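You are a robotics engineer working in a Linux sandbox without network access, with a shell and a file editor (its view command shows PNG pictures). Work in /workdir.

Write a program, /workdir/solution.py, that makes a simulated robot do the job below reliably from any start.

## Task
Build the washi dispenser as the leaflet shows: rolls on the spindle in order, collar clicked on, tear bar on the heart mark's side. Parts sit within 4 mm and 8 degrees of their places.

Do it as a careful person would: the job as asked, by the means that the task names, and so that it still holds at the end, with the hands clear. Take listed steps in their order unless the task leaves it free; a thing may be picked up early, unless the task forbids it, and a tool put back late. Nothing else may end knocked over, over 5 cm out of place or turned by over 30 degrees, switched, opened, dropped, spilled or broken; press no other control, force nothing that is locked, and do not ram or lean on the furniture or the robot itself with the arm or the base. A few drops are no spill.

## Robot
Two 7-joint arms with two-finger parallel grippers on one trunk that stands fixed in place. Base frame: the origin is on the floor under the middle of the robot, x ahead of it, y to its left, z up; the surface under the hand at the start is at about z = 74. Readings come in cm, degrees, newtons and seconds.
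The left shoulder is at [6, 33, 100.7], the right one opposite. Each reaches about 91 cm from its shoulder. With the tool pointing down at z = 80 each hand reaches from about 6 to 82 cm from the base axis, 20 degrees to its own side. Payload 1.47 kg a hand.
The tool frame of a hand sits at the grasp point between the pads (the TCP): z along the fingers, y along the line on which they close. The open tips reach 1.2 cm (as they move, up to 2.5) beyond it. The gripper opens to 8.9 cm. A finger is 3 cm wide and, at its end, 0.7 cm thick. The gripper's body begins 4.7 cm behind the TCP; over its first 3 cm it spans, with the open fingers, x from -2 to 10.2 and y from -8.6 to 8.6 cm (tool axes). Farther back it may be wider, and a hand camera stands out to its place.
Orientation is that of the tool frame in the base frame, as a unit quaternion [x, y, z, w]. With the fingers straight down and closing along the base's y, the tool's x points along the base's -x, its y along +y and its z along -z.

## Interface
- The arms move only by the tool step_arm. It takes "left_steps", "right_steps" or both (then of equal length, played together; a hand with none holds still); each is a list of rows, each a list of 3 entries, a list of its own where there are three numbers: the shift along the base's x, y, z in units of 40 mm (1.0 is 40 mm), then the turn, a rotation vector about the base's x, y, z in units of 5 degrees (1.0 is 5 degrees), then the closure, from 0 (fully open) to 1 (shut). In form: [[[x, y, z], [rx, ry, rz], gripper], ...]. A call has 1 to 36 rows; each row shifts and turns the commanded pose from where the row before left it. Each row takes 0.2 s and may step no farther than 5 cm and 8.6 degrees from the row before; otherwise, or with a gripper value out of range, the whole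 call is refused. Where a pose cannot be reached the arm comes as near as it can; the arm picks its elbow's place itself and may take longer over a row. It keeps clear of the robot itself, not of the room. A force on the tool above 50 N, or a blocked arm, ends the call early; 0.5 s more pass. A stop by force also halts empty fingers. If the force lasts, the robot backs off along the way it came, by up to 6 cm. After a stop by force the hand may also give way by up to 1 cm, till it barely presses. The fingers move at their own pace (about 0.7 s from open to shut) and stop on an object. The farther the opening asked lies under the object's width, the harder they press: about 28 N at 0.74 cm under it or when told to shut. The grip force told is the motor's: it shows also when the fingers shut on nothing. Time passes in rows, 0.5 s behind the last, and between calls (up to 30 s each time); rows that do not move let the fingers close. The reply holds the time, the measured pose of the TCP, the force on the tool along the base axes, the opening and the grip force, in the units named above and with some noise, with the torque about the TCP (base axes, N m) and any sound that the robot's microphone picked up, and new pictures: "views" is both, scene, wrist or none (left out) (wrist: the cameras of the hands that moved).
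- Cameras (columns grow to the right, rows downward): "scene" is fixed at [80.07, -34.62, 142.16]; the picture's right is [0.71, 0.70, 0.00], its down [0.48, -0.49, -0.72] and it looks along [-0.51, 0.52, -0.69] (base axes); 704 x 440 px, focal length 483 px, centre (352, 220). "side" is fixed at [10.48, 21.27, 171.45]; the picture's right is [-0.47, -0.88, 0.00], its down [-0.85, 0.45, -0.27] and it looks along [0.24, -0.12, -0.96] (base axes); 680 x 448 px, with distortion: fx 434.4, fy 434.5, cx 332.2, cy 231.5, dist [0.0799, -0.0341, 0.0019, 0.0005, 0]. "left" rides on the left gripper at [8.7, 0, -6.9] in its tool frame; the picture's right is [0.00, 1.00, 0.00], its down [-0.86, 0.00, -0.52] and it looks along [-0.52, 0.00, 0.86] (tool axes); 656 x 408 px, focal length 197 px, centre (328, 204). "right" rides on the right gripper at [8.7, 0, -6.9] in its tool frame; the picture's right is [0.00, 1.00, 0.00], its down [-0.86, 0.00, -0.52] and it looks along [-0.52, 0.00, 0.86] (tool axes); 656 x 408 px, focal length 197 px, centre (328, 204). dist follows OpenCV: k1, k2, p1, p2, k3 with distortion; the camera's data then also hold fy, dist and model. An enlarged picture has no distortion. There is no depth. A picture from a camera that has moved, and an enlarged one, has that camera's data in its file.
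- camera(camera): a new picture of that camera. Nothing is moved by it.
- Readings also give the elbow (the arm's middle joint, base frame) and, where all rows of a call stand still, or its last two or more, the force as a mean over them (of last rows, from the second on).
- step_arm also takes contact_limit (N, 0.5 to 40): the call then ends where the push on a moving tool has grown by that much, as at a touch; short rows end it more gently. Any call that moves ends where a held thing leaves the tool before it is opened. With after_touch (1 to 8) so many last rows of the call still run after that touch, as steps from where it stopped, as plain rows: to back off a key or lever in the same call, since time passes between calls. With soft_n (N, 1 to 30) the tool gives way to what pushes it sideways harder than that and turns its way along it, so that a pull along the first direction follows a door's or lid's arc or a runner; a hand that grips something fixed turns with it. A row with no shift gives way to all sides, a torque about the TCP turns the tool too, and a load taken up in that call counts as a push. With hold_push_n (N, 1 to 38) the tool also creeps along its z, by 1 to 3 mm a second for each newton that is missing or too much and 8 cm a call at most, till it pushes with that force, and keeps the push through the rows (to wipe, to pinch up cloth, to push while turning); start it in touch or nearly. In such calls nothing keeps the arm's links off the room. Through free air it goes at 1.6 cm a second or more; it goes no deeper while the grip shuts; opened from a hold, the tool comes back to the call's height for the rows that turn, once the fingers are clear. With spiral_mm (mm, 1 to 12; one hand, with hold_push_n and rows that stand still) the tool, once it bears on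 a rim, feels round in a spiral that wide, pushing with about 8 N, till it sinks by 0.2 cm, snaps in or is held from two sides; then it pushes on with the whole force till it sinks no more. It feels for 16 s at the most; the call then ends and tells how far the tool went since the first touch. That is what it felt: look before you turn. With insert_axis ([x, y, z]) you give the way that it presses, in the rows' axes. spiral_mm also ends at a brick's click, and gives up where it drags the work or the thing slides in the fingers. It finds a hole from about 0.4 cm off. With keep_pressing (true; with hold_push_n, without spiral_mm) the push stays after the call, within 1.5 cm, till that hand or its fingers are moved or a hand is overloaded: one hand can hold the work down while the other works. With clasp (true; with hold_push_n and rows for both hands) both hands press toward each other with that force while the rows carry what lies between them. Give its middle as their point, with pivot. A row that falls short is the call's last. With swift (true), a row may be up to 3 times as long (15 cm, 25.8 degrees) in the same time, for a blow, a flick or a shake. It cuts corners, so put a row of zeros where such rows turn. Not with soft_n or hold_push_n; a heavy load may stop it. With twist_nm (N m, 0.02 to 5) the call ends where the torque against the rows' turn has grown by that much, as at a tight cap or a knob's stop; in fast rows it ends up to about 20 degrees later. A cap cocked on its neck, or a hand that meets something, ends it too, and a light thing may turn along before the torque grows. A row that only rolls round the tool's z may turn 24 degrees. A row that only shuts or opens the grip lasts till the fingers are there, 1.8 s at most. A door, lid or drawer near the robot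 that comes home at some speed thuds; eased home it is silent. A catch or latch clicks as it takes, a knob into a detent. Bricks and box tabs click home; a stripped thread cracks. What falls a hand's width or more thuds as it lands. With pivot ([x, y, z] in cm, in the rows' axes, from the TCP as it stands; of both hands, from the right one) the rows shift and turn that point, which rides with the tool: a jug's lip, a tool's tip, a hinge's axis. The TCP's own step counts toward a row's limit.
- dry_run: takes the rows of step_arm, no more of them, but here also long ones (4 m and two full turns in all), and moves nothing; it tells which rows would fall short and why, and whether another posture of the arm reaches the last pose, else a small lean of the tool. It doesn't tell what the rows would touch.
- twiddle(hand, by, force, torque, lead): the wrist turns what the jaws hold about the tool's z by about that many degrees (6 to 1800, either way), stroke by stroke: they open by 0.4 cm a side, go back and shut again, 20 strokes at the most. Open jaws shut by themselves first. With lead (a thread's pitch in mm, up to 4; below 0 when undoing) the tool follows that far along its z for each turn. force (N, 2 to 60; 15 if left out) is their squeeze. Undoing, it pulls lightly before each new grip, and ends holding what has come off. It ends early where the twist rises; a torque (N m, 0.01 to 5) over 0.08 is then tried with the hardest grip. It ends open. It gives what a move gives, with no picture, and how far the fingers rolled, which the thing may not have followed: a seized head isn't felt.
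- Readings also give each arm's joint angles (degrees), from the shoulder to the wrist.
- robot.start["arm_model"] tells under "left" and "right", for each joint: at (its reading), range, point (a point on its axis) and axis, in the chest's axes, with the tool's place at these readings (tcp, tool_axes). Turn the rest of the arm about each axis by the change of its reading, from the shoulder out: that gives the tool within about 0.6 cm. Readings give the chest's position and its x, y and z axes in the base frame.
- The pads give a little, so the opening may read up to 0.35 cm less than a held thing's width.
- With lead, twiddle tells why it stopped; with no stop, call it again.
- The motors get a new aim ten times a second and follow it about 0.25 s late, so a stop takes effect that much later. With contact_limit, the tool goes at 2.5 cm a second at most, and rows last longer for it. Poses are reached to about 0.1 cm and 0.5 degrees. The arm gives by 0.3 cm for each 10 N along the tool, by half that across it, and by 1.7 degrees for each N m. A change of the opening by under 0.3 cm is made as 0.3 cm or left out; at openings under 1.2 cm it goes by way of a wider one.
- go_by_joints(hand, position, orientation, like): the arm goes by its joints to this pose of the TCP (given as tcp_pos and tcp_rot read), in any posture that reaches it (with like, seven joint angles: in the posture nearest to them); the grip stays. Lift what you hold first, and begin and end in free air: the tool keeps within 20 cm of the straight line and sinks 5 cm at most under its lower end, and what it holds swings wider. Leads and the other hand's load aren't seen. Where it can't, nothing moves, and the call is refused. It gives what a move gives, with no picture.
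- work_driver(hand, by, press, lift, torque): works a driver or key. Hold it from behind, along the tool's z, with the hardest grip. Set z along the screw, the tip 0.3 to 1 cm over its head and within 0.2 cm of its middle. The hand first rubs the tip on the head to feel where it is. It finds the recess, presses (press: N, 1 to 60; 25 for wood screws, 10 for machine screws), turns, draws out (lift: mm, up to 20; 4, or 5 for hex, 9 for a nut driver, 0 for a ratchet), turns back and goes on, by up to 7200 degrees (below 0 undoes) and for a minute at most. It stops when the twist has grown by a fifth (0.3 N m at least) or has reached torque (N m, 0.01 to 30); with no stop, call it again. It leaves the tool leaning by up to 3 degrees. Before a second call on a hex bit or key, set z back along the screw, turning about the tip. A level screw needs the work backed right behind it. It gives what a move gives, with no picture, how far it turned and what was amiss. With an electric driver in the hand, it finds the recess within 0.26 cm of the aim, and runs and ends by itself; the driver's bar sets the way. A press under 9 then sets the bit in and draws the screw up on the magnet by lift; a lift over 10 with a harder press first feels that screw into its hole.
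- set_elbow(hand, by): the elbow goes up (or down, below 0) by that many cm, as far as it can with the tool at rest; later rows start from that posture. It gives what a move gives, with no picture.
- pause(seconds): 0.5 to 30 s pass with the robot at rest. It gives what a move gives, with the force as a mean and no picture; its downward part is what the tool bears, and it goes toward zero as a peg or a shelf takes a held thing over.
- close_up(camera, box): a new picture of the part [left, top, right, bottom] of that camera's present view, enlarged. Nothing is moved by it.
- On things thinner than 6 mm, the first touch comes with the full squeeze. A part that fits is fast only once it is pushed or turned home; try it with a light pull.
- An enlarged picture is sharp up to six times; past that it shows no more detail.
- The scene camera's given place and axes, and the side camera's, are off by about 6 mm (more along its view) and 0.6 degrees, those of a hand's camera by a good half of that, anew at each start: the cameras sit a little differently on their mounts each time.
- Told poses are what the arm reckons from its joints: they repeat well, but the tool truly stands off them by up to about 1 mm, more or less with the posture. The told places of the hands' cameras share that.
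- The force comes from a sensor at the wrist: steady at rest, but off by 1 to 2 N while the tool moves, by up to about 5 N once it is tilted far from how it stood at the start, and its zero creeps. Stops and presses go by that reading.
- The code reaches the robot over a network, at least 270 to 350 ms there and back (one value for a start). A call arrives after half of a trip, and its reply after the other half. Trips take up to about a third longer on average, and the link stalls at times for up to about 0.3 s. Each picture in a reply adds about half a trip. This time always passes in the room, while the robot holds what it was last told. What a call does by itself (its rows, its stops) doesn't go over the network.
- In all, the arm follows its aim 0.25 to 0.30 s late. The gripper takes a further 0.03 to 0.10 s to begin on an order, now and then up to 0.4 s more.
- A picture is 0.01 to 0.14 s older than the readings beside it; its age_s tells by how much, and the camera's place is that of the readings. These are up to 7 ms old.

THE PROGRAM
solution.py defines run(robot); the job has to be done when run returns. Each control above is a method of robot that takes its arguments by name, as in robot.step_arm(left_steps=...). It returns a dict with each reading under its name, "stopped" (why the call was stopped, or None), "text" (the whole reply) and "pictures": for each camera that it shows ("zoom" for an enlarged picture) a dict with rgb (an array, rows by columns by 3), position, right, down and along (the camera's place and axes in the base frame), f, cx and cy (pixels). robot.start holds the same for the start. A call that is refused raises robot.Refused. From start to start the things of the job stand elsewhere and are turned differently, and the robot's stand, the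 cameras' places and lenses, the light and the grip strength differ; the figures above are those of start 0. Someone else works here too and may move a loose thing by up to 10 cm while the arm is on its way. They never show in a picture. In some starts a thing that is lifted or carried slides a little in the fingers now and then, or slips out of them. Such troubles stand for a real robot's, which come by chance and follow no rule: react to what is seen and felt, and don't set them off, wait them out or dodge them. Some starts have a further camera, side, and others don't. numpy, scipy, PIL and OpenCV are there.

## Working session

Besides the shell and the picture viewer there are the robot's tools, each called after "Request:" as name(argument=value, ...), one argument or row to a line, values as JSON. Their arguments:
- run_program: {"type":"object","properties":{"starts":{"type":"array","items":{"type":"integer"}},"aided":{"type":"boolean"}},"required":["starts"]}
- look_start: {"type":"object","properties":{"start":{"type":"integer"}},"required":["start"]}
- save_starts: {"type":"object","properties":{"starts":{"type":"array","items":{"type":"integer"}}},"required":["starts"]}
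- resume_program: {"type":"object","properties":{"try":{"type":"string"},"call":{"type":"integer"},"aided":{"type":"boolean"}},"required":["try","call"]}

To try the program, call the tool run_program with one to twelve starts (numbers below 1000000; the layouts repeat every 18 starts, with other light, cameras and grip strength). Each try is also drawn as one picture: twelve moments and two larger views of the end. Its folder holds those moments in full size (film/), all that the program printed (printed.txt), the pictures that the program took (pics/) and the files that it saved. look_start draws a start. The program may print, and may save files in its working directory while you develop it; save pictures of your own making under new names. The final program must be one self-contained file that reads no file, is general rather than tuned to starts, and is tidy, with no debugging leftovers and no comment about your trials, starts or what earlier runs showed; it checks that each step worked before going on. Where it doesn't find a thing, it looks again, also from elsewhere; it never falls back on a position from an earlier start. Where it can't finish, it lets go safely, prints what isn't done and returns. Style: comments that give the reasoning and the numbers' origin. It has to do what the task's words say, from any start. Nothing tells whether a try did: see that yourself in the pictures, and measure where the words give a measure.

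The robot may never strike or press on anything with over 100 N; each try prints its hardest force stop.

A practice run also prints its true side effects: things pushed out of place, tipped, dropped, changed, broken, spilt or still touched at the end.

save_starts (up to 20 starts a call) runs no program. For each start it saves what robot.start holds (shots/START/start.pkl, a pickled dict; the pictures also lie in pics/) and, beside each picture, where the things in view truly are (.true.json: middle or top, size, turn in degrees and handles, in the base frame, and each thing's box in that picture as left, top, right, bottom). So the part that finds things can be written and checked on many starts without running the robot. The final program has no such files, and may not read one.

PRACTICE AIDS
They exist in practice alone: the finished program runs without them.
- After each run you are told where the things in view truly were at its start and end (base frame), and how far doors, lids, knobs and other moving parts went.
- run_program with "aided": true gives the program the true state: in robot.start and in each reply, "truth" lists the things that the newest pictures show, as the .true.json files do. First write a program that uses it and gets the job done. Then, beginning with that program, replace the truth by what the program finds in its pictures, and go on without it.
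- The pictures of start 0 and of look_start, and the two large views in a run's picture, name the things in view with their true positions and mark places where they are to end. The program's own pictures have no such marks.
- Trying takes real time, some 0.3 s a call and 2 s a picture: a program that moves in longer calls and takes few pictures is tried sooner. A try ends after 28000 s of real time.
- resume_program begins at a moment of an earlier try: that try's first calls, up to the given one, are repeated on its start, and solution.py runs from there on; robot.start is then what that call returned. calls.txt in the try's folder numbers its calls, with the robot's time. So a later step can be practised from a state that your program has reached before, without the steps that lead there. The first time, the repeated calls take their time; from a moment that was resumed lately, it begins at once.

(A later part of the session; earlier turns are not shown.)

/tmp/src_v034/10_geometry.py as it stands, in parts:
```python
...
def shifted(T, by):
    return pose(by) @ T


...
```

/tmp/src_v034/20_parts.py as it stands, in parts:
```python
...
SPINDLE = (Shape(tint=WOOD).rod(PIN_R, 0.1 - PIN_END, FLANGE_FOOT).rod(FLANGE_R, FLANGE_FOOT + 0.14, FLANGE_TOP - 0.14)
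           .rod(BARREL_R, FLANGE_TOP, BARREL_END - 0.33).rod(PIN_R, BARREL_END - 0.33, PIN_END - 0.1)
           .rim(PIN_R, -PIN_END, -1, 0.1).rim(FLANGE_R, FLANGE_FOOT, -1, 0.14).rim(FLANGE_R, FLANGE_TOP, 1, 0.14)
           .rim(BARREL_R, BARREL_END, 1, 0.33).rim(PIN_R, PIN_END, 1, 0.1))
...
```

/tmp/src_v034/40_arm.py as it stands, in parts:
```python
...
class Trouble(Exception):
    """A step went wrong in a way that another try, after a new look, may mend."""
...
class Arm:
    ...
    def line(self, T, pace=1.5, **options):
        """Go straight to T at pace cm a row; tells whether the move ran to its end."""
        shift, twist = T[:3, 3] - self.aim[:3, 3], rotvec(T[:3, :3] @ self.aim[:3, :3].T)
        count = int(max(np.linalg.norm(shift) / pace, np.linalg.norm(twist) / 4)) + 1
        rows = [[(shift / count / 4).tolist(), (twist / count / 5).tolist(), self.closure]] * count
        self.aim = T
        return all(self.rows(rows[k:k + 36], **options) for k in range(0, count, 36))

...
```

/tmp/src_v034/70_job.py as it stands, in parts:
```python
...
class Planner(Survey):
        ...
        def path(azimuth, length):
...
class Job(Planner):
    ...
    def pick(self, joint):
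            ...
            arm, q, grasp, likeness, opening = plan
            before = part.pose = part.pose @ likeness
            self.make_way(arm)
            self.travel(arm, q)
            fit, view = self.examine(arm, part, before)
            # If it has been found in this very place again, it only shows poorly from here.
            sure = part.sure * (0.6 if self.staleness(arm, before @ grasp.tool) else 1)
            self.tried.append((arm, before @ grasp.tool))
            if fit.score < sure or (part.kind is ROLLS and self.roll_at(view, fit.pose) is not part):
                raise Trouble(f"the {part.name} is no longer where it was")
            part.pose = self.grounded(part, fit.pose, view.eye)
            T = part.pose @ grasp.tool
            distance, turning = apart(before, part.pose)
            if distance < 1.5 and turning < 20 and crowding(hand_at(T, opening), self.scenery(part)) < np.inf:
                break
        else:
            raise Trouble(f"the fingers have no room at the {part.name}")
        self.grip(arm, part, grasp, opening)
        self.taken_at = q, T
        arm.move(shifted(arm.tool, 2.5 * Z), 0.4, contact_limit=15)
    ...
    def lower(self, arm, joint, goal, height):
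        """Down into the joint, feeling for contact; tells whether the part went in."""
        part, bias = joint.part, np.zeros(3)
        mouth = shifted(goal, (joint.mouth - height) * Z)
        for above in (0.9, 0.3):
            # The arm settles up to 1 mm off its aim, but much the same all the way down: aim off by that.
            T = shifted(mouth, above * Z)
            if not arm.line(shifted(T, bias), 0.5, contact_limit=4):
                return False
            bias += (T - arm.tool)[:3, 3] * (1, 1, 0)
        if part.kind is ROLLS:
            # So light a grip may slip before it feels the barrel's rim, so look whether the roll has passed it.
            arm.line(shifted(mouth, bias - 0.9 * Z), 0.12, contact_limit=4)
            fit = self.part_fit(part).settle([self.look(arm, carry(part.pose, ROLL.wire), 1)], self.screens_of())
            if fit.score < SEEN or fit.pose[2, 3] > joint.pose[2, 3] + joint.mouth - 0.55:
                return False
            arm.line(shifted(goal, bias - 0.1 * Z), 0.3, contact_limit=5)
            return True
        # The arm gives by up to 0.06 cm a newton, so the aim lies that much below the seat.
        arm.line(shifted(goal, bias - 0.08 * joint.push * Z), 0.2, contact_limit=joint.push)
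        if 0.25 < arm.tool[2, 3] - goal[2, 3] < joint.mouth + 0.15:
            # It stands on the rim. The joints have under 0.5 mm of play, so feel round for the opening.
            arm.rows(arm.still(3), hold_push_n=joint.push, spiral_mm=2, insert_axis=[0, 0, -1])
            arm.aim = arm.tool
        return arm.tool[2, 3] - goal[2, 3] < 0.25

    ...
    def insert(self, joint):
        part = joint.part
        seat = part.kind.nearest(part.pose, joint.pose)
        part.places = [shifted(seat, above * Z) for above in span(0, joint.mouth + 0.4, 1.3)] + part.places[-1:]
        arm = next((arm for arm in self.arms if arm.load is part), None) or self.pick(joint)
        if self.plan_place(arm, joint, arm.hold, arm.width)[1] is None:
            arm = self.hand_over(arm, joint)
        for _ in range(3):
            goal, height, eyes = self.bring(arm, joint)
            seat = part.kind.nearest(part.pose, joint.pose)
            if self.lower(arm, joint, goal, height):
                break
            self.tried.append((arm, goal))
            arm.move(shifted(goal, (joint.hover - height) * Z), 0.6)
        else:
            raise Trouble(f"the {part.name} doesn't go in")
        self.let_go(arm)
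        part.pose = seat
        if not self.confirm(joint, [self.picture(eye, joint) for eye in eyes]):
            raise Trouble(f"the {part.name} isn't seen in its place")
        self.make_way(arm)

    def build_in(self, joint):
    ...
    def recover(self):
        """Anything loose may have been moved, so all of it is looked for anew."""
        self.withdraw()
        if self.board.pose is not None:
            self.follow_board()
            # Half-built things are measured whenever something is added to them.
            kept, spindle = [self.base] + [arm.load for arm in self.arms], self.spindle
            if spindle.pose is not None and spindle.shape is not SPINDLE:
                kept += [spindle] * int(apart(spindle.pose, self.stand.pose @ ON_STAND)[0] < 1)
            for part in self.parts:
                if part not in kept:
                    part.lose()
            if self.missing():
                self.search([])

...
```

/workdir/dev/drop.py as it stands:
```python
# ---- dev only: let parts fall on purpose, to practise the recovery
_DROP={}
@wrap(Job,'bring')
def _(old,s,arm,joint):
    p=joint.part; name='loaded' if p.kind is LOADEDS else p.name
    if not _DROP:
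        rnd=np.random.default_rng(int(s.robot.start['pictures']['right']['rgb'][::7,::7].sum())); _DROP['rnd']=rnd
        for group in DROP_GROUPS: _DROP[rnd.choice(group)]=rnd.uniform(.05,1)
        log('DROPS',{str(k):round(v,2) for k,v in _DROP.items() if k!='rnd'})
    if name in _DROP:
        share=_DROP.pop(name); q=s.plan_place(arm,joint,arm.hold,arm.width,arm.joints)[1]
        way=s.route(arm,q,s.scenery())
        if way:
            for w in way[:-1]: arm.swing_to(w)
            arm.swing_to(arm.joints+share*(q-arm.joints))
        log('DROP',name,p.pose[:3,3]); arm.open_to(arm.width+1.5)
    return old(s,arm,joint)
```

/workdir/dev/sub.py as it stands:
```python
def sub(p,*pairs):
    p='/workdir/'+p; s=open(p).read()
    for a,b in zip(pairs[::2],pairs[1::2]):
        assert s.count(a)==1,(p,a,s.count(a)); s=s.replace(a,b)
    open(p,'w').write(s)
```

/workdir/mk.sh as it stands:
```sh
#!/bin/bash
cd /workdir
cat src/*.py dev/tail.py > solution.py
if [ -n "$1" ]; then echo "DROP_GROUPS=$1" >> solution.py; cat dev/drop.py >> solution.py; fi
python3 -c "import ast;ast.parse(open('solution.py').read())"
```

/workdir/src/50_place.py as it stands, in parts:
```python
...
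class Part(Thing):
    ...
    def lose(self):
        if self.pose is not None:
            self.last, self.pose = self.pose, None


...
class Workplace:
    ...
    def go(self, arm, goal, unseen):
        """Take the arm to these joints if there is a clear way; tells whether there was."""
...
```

```bash
cd /workdir; python3 - <<'E'
import sys; sys.path.insert(0,'dev')
from sub import sub
sub('src/70_job.py','''            arm.line(shifted(goal, bias - 0.1 * Z), 0.3, contact_limit=5)
            return True
''','''            arm.line(shifted(goal, bias - 0.1 * Z), 0.3, contact_limit=5)
            # A roll that sticks within 2 cm of the rim is cocked, and would stay so if it were let go.
            return arm.tool[2, 3] - goal[2, 3] < max(joint.mouth - height - 2, 0.5)
''',
'''is not part):
                raise Trouble(f"the {part.name} is no longer where it was")
''','''is not part):
                part.lose()
                raise Trouble(f"the {part.name} is no longer where it was")
''',
'''for eye in eyes]):
            raise Trouble(f"the {part.name} isn't seen in its place")
''','''for eye in eyes]):
            part.lose()
            raise Trouble(f"the {part.name} isn't seen in its place")
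''',
'''            # Half-built things are measured whenever something is added to them.
            kept, spindle = [self.base] + [arm.load for arm in self.arms], self.spindle
            if spindle.pose is not None and spindle.shape is not SPINDLE:
''','''            # The base and the standing spindle are measured whenever something is added to them.
            kept, spindle = [self.base] + [arm.load for arm in self.arms], self.spindle
            if spindle.pose is not None:
''')
E
grep -n "lose()" src/*.py; sed -n '/def swing_to/,/def heard/p' src/40_arm.py; sed -n '/def rows/,/def line/p' src/40_arm.py
```

```text
src/40_arm.py:137:                part.lose()
src/60_survey.py:123:                    base.lose()
src/70_job.py:358:                part.lose()
src/70_job.py:447:                    joint.host.lose()
src/70_job.py:498:        part.lose()
src/70_job.py:521:            part.lose()
src/70_job.py:629:                    part.lose()
src/70_job.py:648:                    part.lose()
    def swing_to(self, q, splits=2):
        """Go by the joints; a move that the robot refuses is tried in halves, and at last as a straight one."""
        T = self.kin.forward(q)[0]
        try:
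            reply = self.robot.go_by_joints(hand=self.side, position=T[:3, 3].tolist(), like=np.degrees(q).tolist(),
                                            orientation=Rotation.from_matrix(T[:3, :3]).as_quat().tolist())
        except self.robot.Refused:
            if not splits:
                return self.move(T, 1)
            self.swing_to((self.joints + q) / 2, splits - 1)
            return self.swing_to(q, splits - 1)
        self.read(reply)
        self.aim = self.tool
        if apart(self.tool, T)[0] > 1:
            raise Trouble(f"the {self.side} arm was stopped on its way")

    def ask(self, width):
        """Set the opening for the next rows."""
        self.closure = float(np.clip(1 - width / OPEN, 0, 1))

    def open_to(self, width):
        """Open or close, and wait till the fingers stand."""
        self.ask(width)
        for _ in range(4):
            before = self.width
            self.rows(self.still(2))
            if abs(self.width - before) < 0.06:
                break

    def vantage(self, target, azimuth, elevation, distance, aim):
        """The tool's pose that shows the target aim degrees above the picture's middle, clear of the fingers."""
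        eye = target + distance * turn(azimuth * Z) @ turn(-elevation * Y) @ X
        tilt = 90 - elevation + aim - angle(self.camera[:3, 2], Z)
        R = turn((azimuth + 180) * Z) @ turn(-tilt * Y) @ DOWN
        return pose(eye - R @ self.camera[:3, 3], R)

    def frame_round(self, points):
        """The box of the camera's picture that holds the points; it is sharp up to six times enlarged."""
        f, centre, size = self.lens
        q = carry(inv(self.tool @ self.camera @ self.mount), points)
        pixels = (f * q[:, :2] / np.maximum(q[:, 2:], 1) + centre).clip(0, size)
        share = np.clip((np.ptp(pixels, axis=0) / size).max(), 1 / 6, 1)
        corner = ((pixels.min(0) + pixels.max(0) - share * size) / 2).clip(0, size * (1 - share))
        return [int(round(v)) for v in np.r_[corner, corner + share * size]]
    def rows(self, rows, **options):
        self.read(self.robot.step_arm(**{self.side + "_steps": rows}, **options))
        if self.reply["stopped"]:
            self.aim = self.tool
        return not self.reply["stopped"]

    def still(self, count):
        return [[[0, 0, 0], [0, 0, 0], self.closure]] * count

    def line(self, T, pace=1.5, **options):
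```

```bash
cd /workdir; ./mk.sh; awk 'length>120' src/*.py; python3 dev/unused.py; cp -r src /tmp/src_v036
```

```text
def run
name by_edges
name by_edges
```

Request:
run_program(
  starts=[475,472,442,418,484,485,486,487,488,489,490,491],
)

```text
start 475: the program ran to its end; ended at 802 s after 387 calls; force stops 0; side effects: none; picture: runs/036_start475/film.png
truly, at the start (base frame, cm): dispenser cheek middle [30.2, 16.4, 78.7], turned -90.0 degrees; dispenser cheek middle [36.2, 16.4, 78.7], turned -90.0 degrees; tear bar middle [45.7, 16.0, 76.5], turned -90.0 degrees; roll spindle middle [44.1, -3.5, 76.7], turned -41.0 degrees; washi roll middle [28.0, -28.3, 75.8], turned -4.0 degrees; washi roll middle [52.8, -15.0, 75.8], turned -93.0 degrees; washi roll middle [38.4, -27.1, 75.8], turned -134.0 degrees; washi roll middle [25.3, 0.7, 75.8], turned -80.0 degrees; washi roll middle [45.2, -17.0, 75.8], turned 130.0 degrees; spindle collar middle [23.9, -17.6, 75.5], turned -77.0 degrees; dispenser kit board middle [39.2, -3.0, 75.4], turned -90.0 degrees; dispenser base middle [34.2, -3.0, 76.0], turned -90.0 degrees; dispenser leaflet middle [73.4, -3.9, 87.3], turned -86.0 degrees; yellow t-shirt middle [61.3, 38.3, 77.7], its own corners (two of the hem, then the upper outer ends) [[62.8, 33.5, 74.5], [56.8, 35.2, 74.6], [52.6, 38.1, 74.5], [62.6, 41.8, 74.6]], the middle of its top edge [56.8, 36.5, 79.1], 18% lying open; t-shirt basket middle [60.2, 38.0, 77.2], turned 0.0 degrees; folded teal t-shirt middle [58.2, -43.4, 77.0], turned -89.0 degrees
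truly, at the end (base frame, cm): dispenser cheek middle [34.3, 2.5, 79.0], turned 0.0 degrees; dispenser cheek middle [34.3, -8.6, 79.0], turned 0.0 degrees; tear bar middle [31.2, -3.0, 80.3], turned -90.0 degrees; roll spindle middle [35.6, -3.0, 81.0], turned 180.0 degrees; washi roll middle [35.6, 0.2, 81.0], turned 0.0 degrees; washi roll middle [35.6, -1.3, 81.0], turned 180.0 degrees; washi roll middle [35.6, -3.0, 81.0], turned 179.0 degrees; washi roll middle [35.5, -4.5, 81.0], turned 179.0 degrees; washi roll middle [35.6, -6.1, 81.0], turned 0.0 degrees; spindle collar middle [35.6, -7.5, 81.0], turned 180.0 degrees; folded teal t-shirt middle [58.2, -43.4, 77.0], turned -89.0 degrees; yellow t-shirt middle [61.3, 38.3, 77.7], its own corners (two of the hem, then the upper outer ends) [[62.8, 33.5, 74.5], [56.8, 35.2, 74.6], [52.6, 38.1, 74.5], [62.6, 41.8, 74.6]], the middle of its top edge [56.8, 36.5, 79.1], 18% lying open; t-shirt basket middle [60.2, 38.0, 77.2], turned 0.0 degrees; folded teal t-shirt middle [58.8, -42.8, 75.0], turned -91.0 degrees
The dispenser is built.

start 472: the program ran to its end; ended at 758 s after 377 calls; force stops 0; side effects: none; picture: runs/036_start472/film.png
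truly, at the start (base frame, cm): dispenser cheek middle [30.2, 21.4, 78.7], turned -90.0 degrees; dispenser cheek middle [36.2, 21.4, 78.7], turned -90.0 degrees; tear bar middle [45.7, 21.0, 76.5], turned -90.0 degrees; roll spindle middle [41.2, 5.4, 76.7], turned 6.0 degrees; washi roll middle [27.9, -25.9, 75.8], turned 40.0 degrees; washi roll middle [36.0, -19.7, 75.8], turned 47.0 degrees; washi roll middle [52.3, -9.3, 75.8], turned 104.0 degrees; washi roll middle [32.7, -9.3, 75.8], turned 76.0 degrees; washi roll middle [23.7, -7.4, 75.7], turned -8.0 degrees; spindle collar middle [44.5, 5.5, 75.6], turned 20.0 degrees; dispenser kit board middle [39.2, 2.0, 75.4], turned -90.0 degrees; yellow t-shirt middle [61.3, 43.3, 77.7], its own corners (two of the hem, then the upper outer ends) [[62.8, 38.5, 74.5], [56.8, 40.2, 74.6], [52.6, 43.1, 74.5], [62.6, 46.8, 74.6]], the middle of its top edge [56.8, 41.5, 79.1], 18% lying open; dispenser base middle [34.2, 2.0, 76.0], turned -90.0 degrees; folded teal t-shirt middle [58.2, -38.4, 77.0], turned -89.0 degrees; dispenser leaflet middle [71.1, 7.2, 87.3], turned -100.0 degrees; t-shirt basket middle [60.2, 43.0, 77.2], turned 0.0 degrees
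truly, at the end (base frame, cm): dispenser cheek middle [34.3, 7.5, 79.0], turned 0.0 degrees; dispenser cheek middle [34.3, -3.6, 79.0], turned 0.0 degrees; tear bar middle [31.2, 2.0, 80.3], turned -90.0 degrees; roll spindle middle [35.6, 1.9, 81.0], turned 180.0 degrees; washi roll middle [35.6, 5.1, 81.0], turned 0.0 degrees; washi roll middle [35.6, 3.3, 81.0], turned 180.0 degrees; washi roll middle [35.7, 1.8, 81.0], turned 180.0 degrees; washi roll middle [35.7, 0.3, 81.0], turned -180.0 degrees; washi roll middle [35.7, -1.2, 81.0], turned 0.0 degrees; spindle collar middle [35.6, -2.6, 81.0], turned 0.0 degrees; folded teal t-shirt middle [58.2, -38.4, 77.0], turned -89.0 degrees; folded teal t-shirt middle [58.8, -37.8, 75.0], turned -91.0 degrees; yellow t-shirt middle [61.3, 43.3, 77.7], its own corners (two of the hem, then the upper outer ends) [[62.8, 38.5, 74.5], [56.8, 40.2, 74.6], [52.6, 43.1, 74.5], [62.6, 46.8, 74.6]], the middle of its top edge [56.8, 41.5, 79.1], 18% lying open
The dispenser is built.

start 442: the program ran to its end; ended at 763 s after 370 calls; force stops 0; side effects: none; picture: runs/036_start442/film.png
truly, at the start (base frame, cm): dispenser cheek middle [30.2, 16.4, 78.7], turned -90.0 degrees; dispenser cheek middle [36.2, 16.4, 78.7], turned -90.0 degrees; tear bar middle [45.7, 16.0, 76.5], turned -90.0 degrees; roll spindle middle [45.8, -18.4, 76.7], turned 173.0 degrees; washi roll middle [39.0, -17.6, 75.8], turned 38.0 degrees; washi roll middle [52.9, -21.5, 75.8], turned 12.0 degrees; washi roll middle [34.4, -26.0, 75.8], turned 73.0 degrees; washi roll middle [25.6, -13.3, 75.8], turned 0.0 degrees; washi roll middle [24.9, -6.2, 75.8], turned 107.0 degrees; spindle collar middle [46.1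, 2.5, 75.6], turned -149.0 degrees; dispenser kit board middle [39.2, -3.0, 75.4], turned -90.0 degrees; dispenser base middle [34.2, -3.0, 76.0], turned -90.0 degrees; yellow t-shirt middle [61.3, 38.3, 77.7], its own corners (two of the hem, then the upper outer ends) [[62.8, 33.5, 74.5], [56.8, 35.2, 74.6], [52.6, 38.1, 74.5], [62.6, 41.8, 74.6]], the middle of its top edge [56.8, 36.5, 79.1], 18% lying open; t-shirt basket middle [60.2, 38.0, 77.2], turned 0.0 degrees; dispenser leaflet middle [72.5, -4.9, 87.3], turned -102.0 degrees; folded teal t-shirt middle [58.2, -43.4, 77.0], turned -89.0 degrees
truly, at the end (base frame, cm): dispenser cheek middle [34.3, 2.6, 79.0], turned 0.0 degrees; dispenser cheek middle [34.3, -8.5, 79.0], turned 0.0 degrees; tear bar middle [31.2, -3.0, 80.3], turned -90.0 degrees; roll spindle middle [35.7, -2.9, 81.0], turned 180.0 degrees; washi roll middle [35.7, 0.3, 81.0], turned 0.0 degrees; washi roll middle [35.7, -1.4, 81.0], turned 0.0 degrees; washi roll middle [35.7, -3.0, 81.0], turned 0.0 degrees; washi roll middle [35.6, -4.5, 81.0], turned 180.0 degrees; washi roll middle [35.7, -6.0, 81.0], turned 180.0 degrees; spindle collar middle [35.7, -7.4, 81.0], turned 180.0 degrees; folded teal t-shirt middle [58.2, -43.4, 77.0], turned -89.0 degrees; yellow t-shirt middle [61.3, 38.3, 77.7], its own corners (two of the hem, then the upper outer ends) [[62.8, 33.5, 74.5], [56.8, 35.2, 74.6], [52.6, 38.1, 74.5], [62.6, 41.8, 74.6]], the middle of its top edge [56.8, 36.5, 79.1], 18% lying open; t-shirt basket middle [60.2, 38.0, 77.2], turned 0.0 degrees; folded teal t-shirt middle [58.8, -42.8, 75.0], turned -91.0 degrees
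The dispenser is built.

start 418: the program ran to its end; ended at 1035 s after 470 calls; force stops 0; side effects: none; picture: runs/036_start418/film.png
truly, at the start (base frame, cm): dispenser cheek middle [30.2, 21.4, 78.7], turned -90.0 degrees; dispenser cheek middle [36.2, 21.4, 78.7], turned -90.0 degrees; tear bar middle [45.7, 21.0, 76.5], turned -90.0 degrees; roll spindle middle [41.2, 5.4, 76.7], turned 6.0 degrees; washi roll middle [27.9, -25.9, 75.8], turned 40.0 degrees; washi roll middle [36.0, -19.7, 75.8], turned 47.0 degrees; washi roll middle [52.3, -9.3, 75.8], turned 104.0 degrees; washi roll middle [32.7, -9.3, 75.8], turned 76.0 degrees; washi roll middle [23.7, -7.4, 75.7], turned -8.0 degrees; spindle collar middle [44.5, 5.5, 75.6], turned 20.0 degrees; dispenser kit board middle [39.2, 2.0, 75.4], turned -90.0 degrees; dispenser base middle [34.2, 2.0, 76.0], turned -90.0 degrees; folded teal t-shirt middle [58.2, -38.4, 77.0], turned -89.0 degrees; folded teal t-shirt middle [58.8, -37.8, 75.0], turned -91.0 degrees; dispenser leaflet middle [71.1, 7.2, 87.3], turned -100.0 degrees; yellow t-shirt middle [61.3, 43.3, 77.7], its own corners (two of the hem, then the upper outer ends) [[62.8, 38.5, 74.5], [56.8, 40.2, 74.6], [52.6, 43.1, 74.5], [62.6, 46.8, 74.6]], the middle of its top edge [56.8, 41.5, 79.1], 18% lying open
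truly, at the end (base frame, cm): dispenser cheek middle [34.2, 7.5, 79.0], turned 0.0 degrees; dispenser cheek middle [34.3, -3.6, 79.0], turned 0.0 degrees; tear bar middle [31.2, 1.9, 80.3], turned -90.0 degrees; roll spindle middle [35.6, 1.9, 81.0], turned 0.0 degrees; washi roll middle [35.6, 5.1, 81.0], turned 0.0 degrees; washi roll middle [35.6, 3.3, 81.0], turned 0.0 degrees; washi roll middle [35.6, 1.8, 81.0], turned -180.0 degrees; washi roll middle [35.6, 0.3, 81.0], turned -180.0 degrees; washi roll middle [35.6, -1.2, 81.0], turned 0.0 degrees; spindle collar middle [35.7, -2.6, 81.0], turned 0.0 degrees; folded teal t-shirt middle [58.2, -38.4, 77.0], turned -89.0 degrees; folded teal t-shirt middle [58.8, -37.8, 75.0], turned -91.0 degrees; yellow t-shirt middle [61.3, 43.3, 77.7], its own corners (two of the hem, then the upper outer ends) [[62.8, 38.5, 74.5], [56.8, 40.2, 74.6], [52.6, 43.1, 74.5], [62.6, 46.8, 74.6]], the middle of its top edge [56.8, 41.5, 79.1], 18% lying open
The dispenser is built.

start 484: the program ran to its end; ended at 753 s after 369 calls; force stops 0; side effects: none; picture: runs/036_start484/film.png
truly, at the start (base frame, cm): dispenser cheek middle [35.2, 21.4, 78.7], turned -90.0 degrees; dispenser cheek middle [41.2, 21.4, 78.7], turned -90.0 degrees; tear bar middle [50.7, 21.0, 76.5], turned -90.0 degrees; roll spindle middle [28.6, -22.7, 80.5], turned -100.0 degrees; washi roll middle [58.4, -10.8, 75.8], turned -101.0 degrees; washi roll middle [28.0, 3.4, 75.4], turned 89.0 degrees; washi roll middle [45.7, -19.7, 75.8], turned 10.0 degrees; washi roll middle [60.4, -3.6, 75.4], turned 79.0 degrees; washi roll middle [36.2, -22.5, 75.8], turned -174.0 degrees; spindle collar middle [50.4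, 2.6, 75.6], turned 75.0 degrees; dispenser base middle [39.2, 2.0, 76.0], turned -90.0 degrees; dispenser kit board middle [44.2, 2.0, 75.4], turned -90.0 degrees; folded teal t-shirt middle [63.2, -38.4, 77.0], turned -89.0 degrees; folded teal t-shirt middle [63.8, -37.8, 75.0], turned -91.0 degrees; dispenser leaflet middle [77.0, 7.7, 87.3], turned -98.0 degrees
truly, at the end (base frame, cm): dispenser cheek middle [39.3, 7.5, 79.0], turned 0.0 degrees; dispenser cheek middle [39.3, -3.5, 79.0], turned 0.0 degrees; tear bar middle [36.2, 1.9, 80.3], turned -90.0 degrees; roll spindle middle [40.6, 2.0, 81.0], turned 0.0 degrees; washi roll middle [40.6, 5.2, 81.0], turned 0.0 degrees; washi roll middle [40.6, 3.4, 81.0], turned 0.0 degrees; washi roll middle [40.5, 1.9, 81.0], turned 0.0 degrees; washi roll middle [40.6, 0.4, 81.0], turned -180.0 degrees; washi roll middle [40.6, -1.1, 81.0], turned -180.0 degrees; spindle collar middle [40.6, -2.5, 81.0], turned 0.0 degrees
The dispenser is built.

start 485: the program ran to its end; ended at 755 s after 378 calls; force stops 0; side effects: none; picture: runs/036_start485/film.png
truly, at the start (base frame, cm): dispenser cheek middle [40.2, 26.4, 78.7], turned -90.0 degrees; dispenser cheek middle [46.2, 26.4, 78.7], turned -90.0 degrees; tear bar middle [55.7, 26.0, 76.5], turned -90.0 degrees; roll spindle middle [59.4, 32.8, 76.7], turned -123.0 degrees; washi roll middle [35.8, -19.4, 75.8], turned -57.0 degrees; washi roll middle [45.9, -14.6, 75.8], turned -54.0 degrees; washi roll middle [38.4, -9.0, 75.8], turned -59.0 degrees; washi roll middle [54.7, 5.9, 75.8], turned 80.0 degrees; washi roll middle [53.5, -3.6, 75.8], turned 104.0 degrees; spindle collar middle [60.5, -8.2, 75.6], turned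 -132.0 degrees; dispenser base middle [44.2, 7.0, 76.0], turned -90.0 degrees; dispenser kit board middle [49.2, 7.0, 75.4], turned -90.0 degrees; folded teal t-shirt middle [68.2, -33.4, 77.0], turned -89.0 degrees; folded teal t-shirt middle [68.8, -32.9, 75.0], turned -91.0 degrees
truly, at the end (base frame, cm): dispenser cheek middle [44.3, 12.5, 79.0], turned 0.0 degrees; dispenser cheek middle [44.3, 1.4, 79.0], turned 0.0 degrees; tear bar middle [41.2, 7.0, 80.3], turned -90.0 degrees; roll spindle middle [45.7, 6.9, 81.0], turned 180.0 degrees; washi roll middle [45.7, 10.1, 81.0], turned 0.0 degrees; washi roll middle [45.7, 8.3, 81.0], turned 0.0 degrees; washi roll middle [45.7, 6.8, 81.0], turned 0.0 degrees; washi roll middle [45.7, 5.3, 81.0], turned 180.0 degrees; washi roll middle [45.7, 3.8, 81.0], turned 180.0 degrees; spindle collar middle [45.7, 2.4, 81.0], turned 180.0 degrees; dispenser base middle [44.2, 7.0, 76.0], turned -90.0 degrees
The dispenser is built.

start 486: the program ran to its end; ended at 837 s after 412 calls; force stops 0; side effects: none; picture: runs/036_start486/film.png
truly, at the start (base frame, cm): dispenser cheek middle [30.2, 31.4, 78.7], turned -90.0 degrees; dispenser cheek middle [36.2, 31.4, 78.7], turned -90.0 degrees; tear bar middle [45.7, 31.0, 76.5], turned -90.0 degrees; roll spindle middle [47.1, 18.9, 76.7], turned -54.0 degrees; washi roll middle [27.4, -0.7, 75.8], turned 68.0 degrees; washi roll middle [41.9, -12.3, 75.8], turned 45.0 degrees; washi roll middle [54.1, 17.2, 75.8], turned -68.0 degrees; washi roll middle [51.7, -11.3, 75.8], turned 38.0 degrees; washi roll middle [29.5, -14.0, 75.8], turned 162.0 degrees; spindle collar middle [53.6, 0.7, 75.6], turned 45.0 degrees; yellow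 t-shirt middle [61.4, 53.3, 77.7], its own corners (two of the hem, then the upper outer ends) [[62.8, 48.4, 74.5], [56.8, 50.2, 74.6], [52.7, 53.1, 74.5], [62.7, 56.8, 74.6]], the middle of its top edge [56.8, 51.5, 79.1], 18% lying open; t-shirt basket middle [60.2, 53.0, 77.2], turned 0.0 degrees; dispenser base middle [34.2, 12.0, 76.0], turned -90.0 degrees; dispenser kit board middle [39.2, 12.0, 75.4], turned -90.0 degrees; dispenser leaflet middle [71.3, 11.1, 87.3], turned -86.0 degrees; folded teal t-shirt middle [58.2, -28.4, 77.0], turned -89.0 degrees
truly, at the end (base frame, cm): dispenser cheek middle [34.3, 17.5, 79.0], turned 0.0 degrees; dispenser cheek middle [34.3, 6.4, 79.0], turned 0.0 degrees; tear bar middle [31.2, 12.1, 80.3], turned -90.0 degrees; roll spindle middle [35.7, 11.8, 81.0], turned 0.0 degrees; washi roll middle [35.7, 15.0, 81.0], turned 180.0 degrees; washi roll middle [35.6, 13.2, 81.0], turned 0.0 degrees; washi roll middle [35.7, 11.7, 81.0], turned 0.0 degrees; washi roll middle [35.6, 10.2, 81.0], turned 0.0 degrees; washi roll middle [35.7, 8.7, 81.0], turned 180.0 degrees; spindle collar middle [35.6, 7.3, 81.0], turned 0.0 degrees; dispenser base middle [34.2, 12.0, 76.0], turned -90.0 degrees; dispenser kit board middle [39.2, 12.0, 75.4], turned -90.0 degrees; folded teal t-shirt middle [58.2, -28.4, 77.0], turned -89.0 degrees; folded teal t-shirt middle [58.8, -27.9, 75.0], turned -91.0 degrees
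The dispenser is built.

start 487: the program ran to its end; ended at 843 s after 413 calls; force stops 0; side effects: none; picture: runs/036_start487/film.png
truly, at the start (base frame, cm): dispenser cheek middle [45.2, 21.4, 78.7], turned -90.0 degrees; dispenser cheek middle [51.2, 21.4, 78.7], turned -90.0 degrees; tear bar middle [60.7, 21.0, 76.5], turned -90.0 degrees; roll spindle middle [76.7, -17.4, 75.6], turned -140.0 degrees; washi roll middle [62.5, -19.9, 75.8], turned 98.0 degrees; washi roll middle [46.0, -11.4, 75.8], turned -104.0 degrees; washi roll middle [65.9, 1.9, 75.8], turned 8.0 degrees; washi roll middle [58.8, 1.7, 75.8], turned -7.0 degrees; washi roll middle [39.9, 5.5, 75.8], turned 29.0 degrees; spindle collar middle [46.5, -24.1, 75.6], turned 116.0 degrees; dispenser base middle [49.2, 2.0, 76.0], turned -90.0 degrees; yellow t-shirt middle [76.3, 43.3, 77.7], its own corners (two of the hem, then the upper outer ends) [[77.8, 38.5, 74.5], [71.8, 40.2, 74.6], [67.6, 43.1, 74.5], [77.6, 46.8, 74.6]], the middle of its top edge [71.8, 41.5, 79.1], 18% lying open; dispenser kit board middle [54.2, 2.0, 75.4], turned -90.0 degrees; t-shirt basket middle [75.2, 43.0, 77.2], turned 0.0 degrees
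truly, at the end (base frame, cm): dispenser cheek middle [49.3, 7.5, 79.0], turned 0.0 degrees; dispenser cheek middle [49.3, -3.6, 79.0], turned 0.0 degrees; tear bar middle [46.2, 1.9, 80.3], turned -90.0 degrees; roll spindle middle [50.6, 1.9, 81.0], turned 0.0 degrees; washi roll middle [50.6, 5.1, 81.0], turned 0.0 degrees; washi roll middle [50.6, 3.3, 81.0], turned -180.0 degrees; washi roll middle [50.6, 1.8, 81.0], turned 1.0 degrees; washi roll middle [50.6, 0.3, 81.0], turned 1.0 degrees; washi roll middle [50.6, -1.2, 81.0], turned 0.0 degrees; spindle collar middle [50.6, -2.6, 81.0], turned 0.0 degrees
The dispenser is built.

start 488: the program ran to its end; ended at 828 s after 421 calls; force stops 0; side effects: none; picture: runs/036_start488/film.png
truly, at the start (base frame, cm): dispenser cheek middle [40.2, 16.4, 78.7], turned -90.0 degrees; dispenser cheek middle [46.2, 16.4, 78.7], turned -90.0 degrees; tear bar middle [55.7, 16.0, 76.5], turned -90.0 degrees; roll spindle middle [48.8, 9.2, 77.2], turned 141.0 degrees; washi roll middle [33.3, -13.4, 75.5], turned 127.0 degrees; washi roll middle [55.4, -26.3, 75.8], turned 124.0 degrees; washi roll middle [64.7, 0.2, 75.6], turned 50.0 degrees; washi roll middle [63.0, -15.7, 75.8], turned 82.0 degrees; washi roll middle [55.9, 0.7, 75.8], turned 136.0 degrees; spindle collar middle [53.4, -6.8, 75.6], turned -81.0 degrees; dispenser base middle [44.2, -3.0, 76.0], turned -90.0 degrees; dispenser kit board middle [49.2, -3.0, 75.4], turned -90.0 degrees; yellow t-shirt middle [71.4, 38.3, 77.7], its own corners (two of the hem, then the upper outer ends) [[72.8, 33.4, 74.5], [66.8, 35.2, 74.6], [62.7, 38.1, 74.5], [72.7, 41.8, 74.6]], the middle of its top edge [66.8, 36.5,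 79.1], 18% lying open; t-shirt basket middle [70.2, 38.0, 77.2], turned 0.0 degrees; dispenser leaflet middle [83.1, -1.6, 87.3], turned -78.0 degrees
truly, at the end (base frame, cm): dispenser cheek middle [44.3, 2.5, 79.0], turned 0.0 degrees; dispenser cheek middle [44.3, -8.6, 79.0], turned 0.0 degrees; tear bar middle [41.2, -3.0, 80.3], turned -90.0 degrees; roll spindle middle [45.6, -3.1, 81.0], turned 0.0 degrees; washi roll middle [45.6, 0.1, 81.0], turned -180.0 degrees; washi roll middle [45.7, -1.7, 81.0], turned -180.0 degrees; washi roll middle [45.7, -3.2, 81.0], turned 0.0 degrees; washi roll middle [45.7, -4.7, 81.0], turned 0.0 degrees; washi roll middle [45.6, -6.2, 81.0], turned 0.0 degrees; spindle collar middle [45.7, -7.6, 81.0], turned -180.0 degrees
the tear bar has left the fingers
the tear bar has left the fingers
The dispenser is built.

start 489: the program ran to its end; ended at 772 s after 374 calls; force stops 0; side effects: none; picture: runs/036_start489/film.png
truly, at the start (base frame, cm): dispenser cheek middle [45.2, 16.4, 78.7], turned -90.0 degrees; dispenser cheek middle [51.2, 16.4, 78.7], turned -90.0 degrees; tear bar middle [60.7, 16.0, 76.5], turned -90.0 degrees; roll spindle middle [69.8, -24.9, 80.5], turned -163.0 degrees; washi roll middle [38.6, -31.4, 75.3], turned -53.0 degrees; washi roll middle [48.5, -25.0, 75.8], turned -29.0 degrees; washi roll middle [47.7, -17.4, 75.8], turned 119.0 degrees; washi roll middle [56.5, -19.5, 75.8], turned 124.0 degrees; washi roll middle [38.0, -10.2, 75.4], turned 151.0 degrees; spindle collar middle [61.4, -0.6, 75.6], turned -23.0 degrees; dispenser base middle [49.2, -3.0, 76.0], turned -90.0 degrees; dispenser kit board middle [54.2, -3.0, 75.4], turned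 -90.0 degrees
truly, at the end (base frame, cm): dispenser cheek middle [49.3, 2.6, 79.0], turned 0.0 degrees; dispenser cheek middle [49.3, -8.6, 79.0], turned 0.0 degrees; tear bar middle [46.2, -3.0, 80.3], turned -90.0 degrees; roll spindle middle [50.6, -3.1, 81.0], turned 180.0 degrees; washi roll middle [50.6, 0.1, 81.0], turned 0.0 degrees; washi roll middle [50.6, -1.6, 81.0], turned -179.0 degrees; washi roll middle [50.6, -3.2, 81.0], turned 0.0 degrees; washi roll middle [50.6, -4.7, 81.0], turned 0.0 degrees; washi roll middle [50.6, -6.2, 81.0], turned 0.0 degrees; spindle collar middle [50.6, -7.6, 81.0], turned 180.0 degrees
The dispenser is built.

start 490: the program ran to its end; ended at 748 s after 376 calls; force stops 0; side effects: none; picture: runs/036_start490/film.png
truly, at the start (base frame, cm): dispenser cheek middle [30.2, 21.4, 78.7], turned -90.0 degrees; dispenser cheek middle [36.2, 21.4, 78.7], turned -90.0 degrees; tear bar middle [45.7, 21.0, 76.5], turned -90.0 degrees; roll spindle middle [41.2, 5.4, 76.7], turned 6.0 degrees; washi roll middle [27.9, -25.9, 75.8], turned 40.0 degrees; washi roll middle [36.0, -19.7, 75.8], turned 47.0 degrees; washi roll middle [52.3, -9.3, 75.8], turned 104.0 degrees; washi roll middle [32.7, -9.3, 75.8], turned 76.0 degrees; washi roll middle [23.7, -7.4, 75.7], turned -8.0 degrees; spindle collar middle [44.5, 5.5, 75.6], turned 20.0 degrees; folded teal t-shirt middle [58.2, -38.4, 77.0], turned -89.0 degrees; folded teal t-shirt middle [58.8, -37.8, 75.0], turned -91.0 degrees; dispenser kit board middle [39.2, 2.0, 75.4], turned -90.0 degrees; dispenser base middle [34.2, 2.0, 76.0], turned -90.0 degrees; dispenser leaflet middle [71.1, 7.2, 87.3], turned -100.0 degrees;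 yellow t-shirt middle [61.3, 43.3, 77.7], its own corners (two of the hem, then the upper outer ends) [[62.8, 38.5, 74.5], [56.8, 40.2, 74.6], [52.6, 43.1, 74.5], [62.6, 46.8, 74.6]], the middle of its top edge [56.8, 41.5, 79.1], 18% lying open
truly, at the end (base frame, cm): dispenser cheek middle [34.3, 7.5, 79.0], turned 0.0 degrees; dispenser cheek middle [34.3, -3.6, 79.0], turned 0.0 degrees; tear bar middle [31.2, 2.0, 80.3], turned -90.0 degrees; roll spindle middle [35.5, 2.0, 81.0], turned 0.0 degrees; washi roll middle [35.6, 5.2, 81.0], turned 0.0 degrees; washi roll middle [35.5, 3.4, 81.0], turned 0.0 degrees; washi roll middle [35.5, 1.9, 81.0], turned 179.0 degrees; washi roll middle [35.6, 0.4, 81.0], turned 180.0 degrees; washi roll middle [35.5, -1.1, 81.0], turned 0.0 degrees; spindle collar middle [35.5, -2.5, 81.0], turned 0.0 degrees; folded teal t-shirt middle [58.2, -38.4, 77.0], turned -89.0 degrees; folded teal t-shirt middle [58.8, -37.8, 75.0], turned -91.0 degrees; yellow t-shirt middle [61.3, 43.3, 77.7], its own corners (two of the hem, then the upper outer ends) [[62.8, 38.5, 74.5], [56.8, 40.2, 74.6], [52.6, 43.1, 74.5], [62.6, 46.8, 74.6]], the middle of its top edge [56.8, 41.5, 79.1], 18% lying open
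The dispenser is built.

start 491: the program ran to its end; ended at 751 s after 376 calls; force stops 0; side effects: none; picture: runs/036_start491/film.png
truly, at the start (base frame, cm): dispenser cheek middle [30.2, 21.4, 78.7], turned -90.0 degrees; dispenser cheek middle [36.2, 21.4, 78.7], turned -90.0 degrees; tear bar middle [45.7, 21.0, 76.5], turned -90.0 degrees; roll spindle middle [41.1, 16.6, 76.7], turned 176.0 degrees; washi roll middle [52.4, -18.2, 75.8], turned -170.0 degrees; washi roll middle [31.9, -22.7, 75.8], turned -17.0 degrees; washi roll middle [45.6, 2.4, 75.8], turned 179.0 degrees; washi roll middle [55.0, -11.2, 75.5], turned -24.0 degrees; washi roll middle [39.5, -10.1, 75.8], turned 78.0 degrees; spindle collar middle [26.2, -10.2, 75.6], turned -23.0 degrees; dispenser kit board middle [39.2, 2.0, 75.4], turned -90.0 degrees; dispenser base middle [34.2, 2.0, 76.0], turned -90.0 degrees; folded teal t-shirt middle [58.2, -38.4, 77.0], turned -89.0 degrees; folded teal t-shirt middle [58.8, -37.8, 75.0], turned -91.0 degrees; yellow t-shirt middle [61.3, 43.3, 77.7], its own corners (two of the hem, then the upper outer ends) [[62.8, 38.5, 74.5], [56.8, 40.2, 74.6], [52.6, 43.1, 74.5], [62.6, 46.8, 74.6]], the middle of its top edge [56.8, 41.5, 79.1], 18% lying open; dispenser leaflet middle [72.9, 2.7, 87.3], turned -93.0 degrees
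truly, at the end (base frame, cm): dispenser cheek middle [34.3, 7.6, 79.0], turned 0.0 degrees; dispenser cheek middle [34.3, -3.6, 79.0], turned 0.0 degrees; tear bar middle [31.3, 2.0, 80.3], turned -90.0 degrees; roll spindle middle [35.7, 1.9, 81.0], turned -180.0 degrees; washi roll middle [35.7, 5.1, 81.0], turned -180.0 degrees; washi roll middle [35.7, 3.3, 81.0], turned 0.0 degrees; washi roll middle [35.7, 1.8, 81.0], turned -180.0 degrees; washi roll middle [35.7, 0.3, 81.0], turned 0.0 degrees; washi roll middle [35.7, -1.2, 81.0], turned -180.0 degrees; spindle collar middle [35.7, -2.6, 81.0], turned 0.0 degrees; folded teal t-shirt middle [58.2, -38.4, 77.0], turned -89.0 degrees; folded teal t-shirt middle [58.8, -37.8, 75.0], turned -91.0 degrees; yellow t-shirt middle [61.3, 43.3, 77.7], its own corners (two of the hem, then the upper outer ends) [[62.8, 38.5, 74.5], [56.8, 40.2, 74.6], [52.6, 43.1, 74.5], [62.6, 46.8, 74.6]], the middle of its top edge [56.8, 41.5, 79.1], 18% lying open
The dispenser is built.
```

```bash
cd /workdir; grep -H "LOWER.*False" runs/036_*/log.txt | cut -c1-140; awk '/STEP orange/{f=1} f{print} /STEP purple/{exit}' runs/036_start418/log.txt | grep -E "sight|LOWER|CONFIRM|stopped" | cut -c1-200 | head -30; grep -E "STEP" runs/036_start418/log.txt | tr '\n' ' '
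```

```text
runs/036_start475/log.txt:[448s #213] LOWER black roll False height 0.0 off [0.   0.01 1.46]
runs/036_start486/log.txt:[474s #229] LOWER black roll False height 0.0 off [-0.02 -0.03  0.7 ]
[487s #215] sight orange roll 2 0.74 425 [-0.13  0.09  0.06 -0.14 -0.56 -0.04] | host 0.64 728 [ 0.02 -0.08  0.09  0.1   0.25  0.  ] | obs [array([-0.04,  0.06, -0.42])] 
[500s #220] LOWER orange roll True height 0.5666666666666668 off [-0.   -0.09 -0.03]
[509s #227] CONFIRM orange roll 2 0.84 286 [-0.09  0.06 -0.01  0.4  -0.91 -0.  ] | host 0.55 516 [ 0.01  0.1  -0.05 -1.02 -0.2   0.  ] | obs [array([ 0.02, -0.06,  0.11])] ('ERR', array([ 0.04, -0.  ,
[0s #0] STEP survey [284s #114] STEP spindle [348s #145] STEP pink roll [406s #173] STEP teal roll [458s #200] STEP orange roll [514s #228] STEP purple roll [571s #256] STEP black roll [626s #284] STEP collar [776s #350] STEP find_heart [784s #354] STEP first cheek [850s #380] STEP second cheek [896s #405] STEP spindle [963s #434] STEP tear bar [1012s #460] STEP check_dispenser 
```

```bash
cd /workdir; awk '/STEP collar/{f=1} f{print} /STEP find_heart/{exit}' runs/036_start418/log.txt | grep -E "PLAN|sight|LOWER|CONFIRM|TEXT|examine" | cut -c1-170 | head -24; awk '{print} /STEP spindle/{exit}' runs/036_start418/log.txt | grep -E "VERIFY" | cut -c1-120; for s in 475 486; do awk '/STEP black/{f=1} f{print} /STEP collar/{exit}' runs/036_start$s/log.txt | grep -E "LOWER|CONFIRM|stopped" | cut -c1-190; done
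```

```text
[632s #288] examine second cheek 0.7 315 [29.94 21.26 76.82] [0. 0. 1.] d [0.15 0.2 ]
[632s #293] examine second cheek 0.32 310 [59.5  -5.83 79.39] [0.11 0.99 0.04] d [0.18 8.94]
[632s #294] examine collar 0.79 230 [44.39  5.51 75.55] [-0.   -0.01  1.  ] d [0.96 0.52]
[662s #297] examine second cheek 0.1 346 [57.62 -5.79 78.28] [0.02 0.98 0.2 ] d [0.49 8.77]
[672s #300] examine second cheek 0.13 328 [58.48 -5.7  77.69] [0.11 0.96 0.25] d [0.57 3.41]
[681s #303] examine second cheek 0.64 319 [30.12 21.32 76.79] [0. 0. 1.] d [0.23 0.26]
[681s #308] examine collar 0.8 214 [44.52  5.47 75.64] [ 0.   -0.01  1.  ] d [1.07 0.85]
[692s #311] examine collar 0.85 235 [44.5   5.49 75.63] [-0. -0.  1.] d [0.03 0.74]
[697s #313] examine collar 0.82 234 [44.51  5.49 75.63] [-0.  0.  1.] d [0.02 1.07]
[704s #316] examine collar 0.79 209 [44.56  5.46 75.67] [-0. -0.  1.] d [0.07 0.67]
[704s #316] PLAN collar right [  45.   23.    0.  109.    0.   48. -105.] w 3.8 G [0.   0.   2.12] [ 0.  0. -1.] open 5.6 0.9s
[713s #319] examine collar 0.68 229 [44.57  5.52 75.64] [0. 0. 1.] d [0.05 0.39]
[732s #330] sight collar 2 0.5 289 [-0.04  0.07 -0.09  0.14 -0.05 -0.  ] | host 0.67 1107 [ 0.05  0.01  0.05 -0.6   0.67  0.  ] | obs [array([ 0.04,  0.11, -0.1 ])] 
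[742s #333] LOWER collar True height 0.0 off [0.07 0.04 0.05]
[751s #340] CONFIRM collar 2 0.61 436 [-0.05 -0.    0.07  0.52 -0.69  0.  ] | host 0.59 801 [ 0.02  0.03  0.05  0.13 -0.02 -0.  ] | obs [array([-0.01,  0.04,  0.01])] ('E
[769s #347]   TEXT step_arm ['heard: snap']
[138s #55] VERIFY second cheek [32.43 -4.73 80.84] REFUTED
[146s #58] VERIFY teal roll [ 36.04 -19.8   75.76] [0.11 0.49]
[150s #60] VERIFY orange roll [52.28 -9.22 75.75] [0.06 0.34]
[154s #62] VERIFY purple roll [32.64 -9.4  75.76] [0.11 0.26]
[157s #64] VERIFY pink roll [ 27.96 -26.1   75.76] [0.21 0.3 ]
[160s #66] VERIFY black roll [23.66 -7.6  75.65] [0.17 0.27]
[178s #74] VERIFY spindle [41.04  5.35 76.69] [0.18 0.26]
[231s #95] VERIFY second cheek [27.47 -5.47 80.34] REFUTED
[284s #114] VERIFY second cheek [58.03 -6.1  78.51] REFUTED
[448s #212]   line right [49.4  -8.51 87.73] err [-0.05  0.1   0.46] [-0.01  0.01 -0.01] F [-0.3, -0.3, -0.1] w 4.1 stopped in row 10 
[448s #213] LOWER black roll False height 0.0 off [0.   0.01 1.46]
[476s #227] LOWER black roll True height 0.0 off [0.05 0.03 0.03]
[485s #234] CONFIRM black roll 2 0.92 323 [ 0.01 -0.01  0.01 -0.64  0.43  0.  ] | host 0.56 654 [-0.06 -0.04 -0.04  0.29  0.2  -0.  ] | obs [array([-0.09, -0.02,  0.06])] ('ERR', array([0.04
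[474s #229]   line left [49.17  6.47 86.58] err [0.01 0.03 0.8 ] [-0.13  0.2  -0.  ] F [0.1, 0.2, -0.8] w 4.22 stopped in row 4 (
[474s #229] LOWER black roll False height 0.0 off [-0.02 -0.03  0.7 ]
[502s #244] LOWER black roll True height 0.0 off [-0.06  0.02  0.05]
[511s #251] CONFIRM black roll 2 0.86 387 [ 0.1  -0.06  0.06  0.42  0.42 -0.  ] | host 0.57 641 [-0.02  0.05 -0.   -0.34 -0.33 -0.  ] | obs [array([-0.01,  0.17,  0.43])] ('ERR', array([-0.0
```

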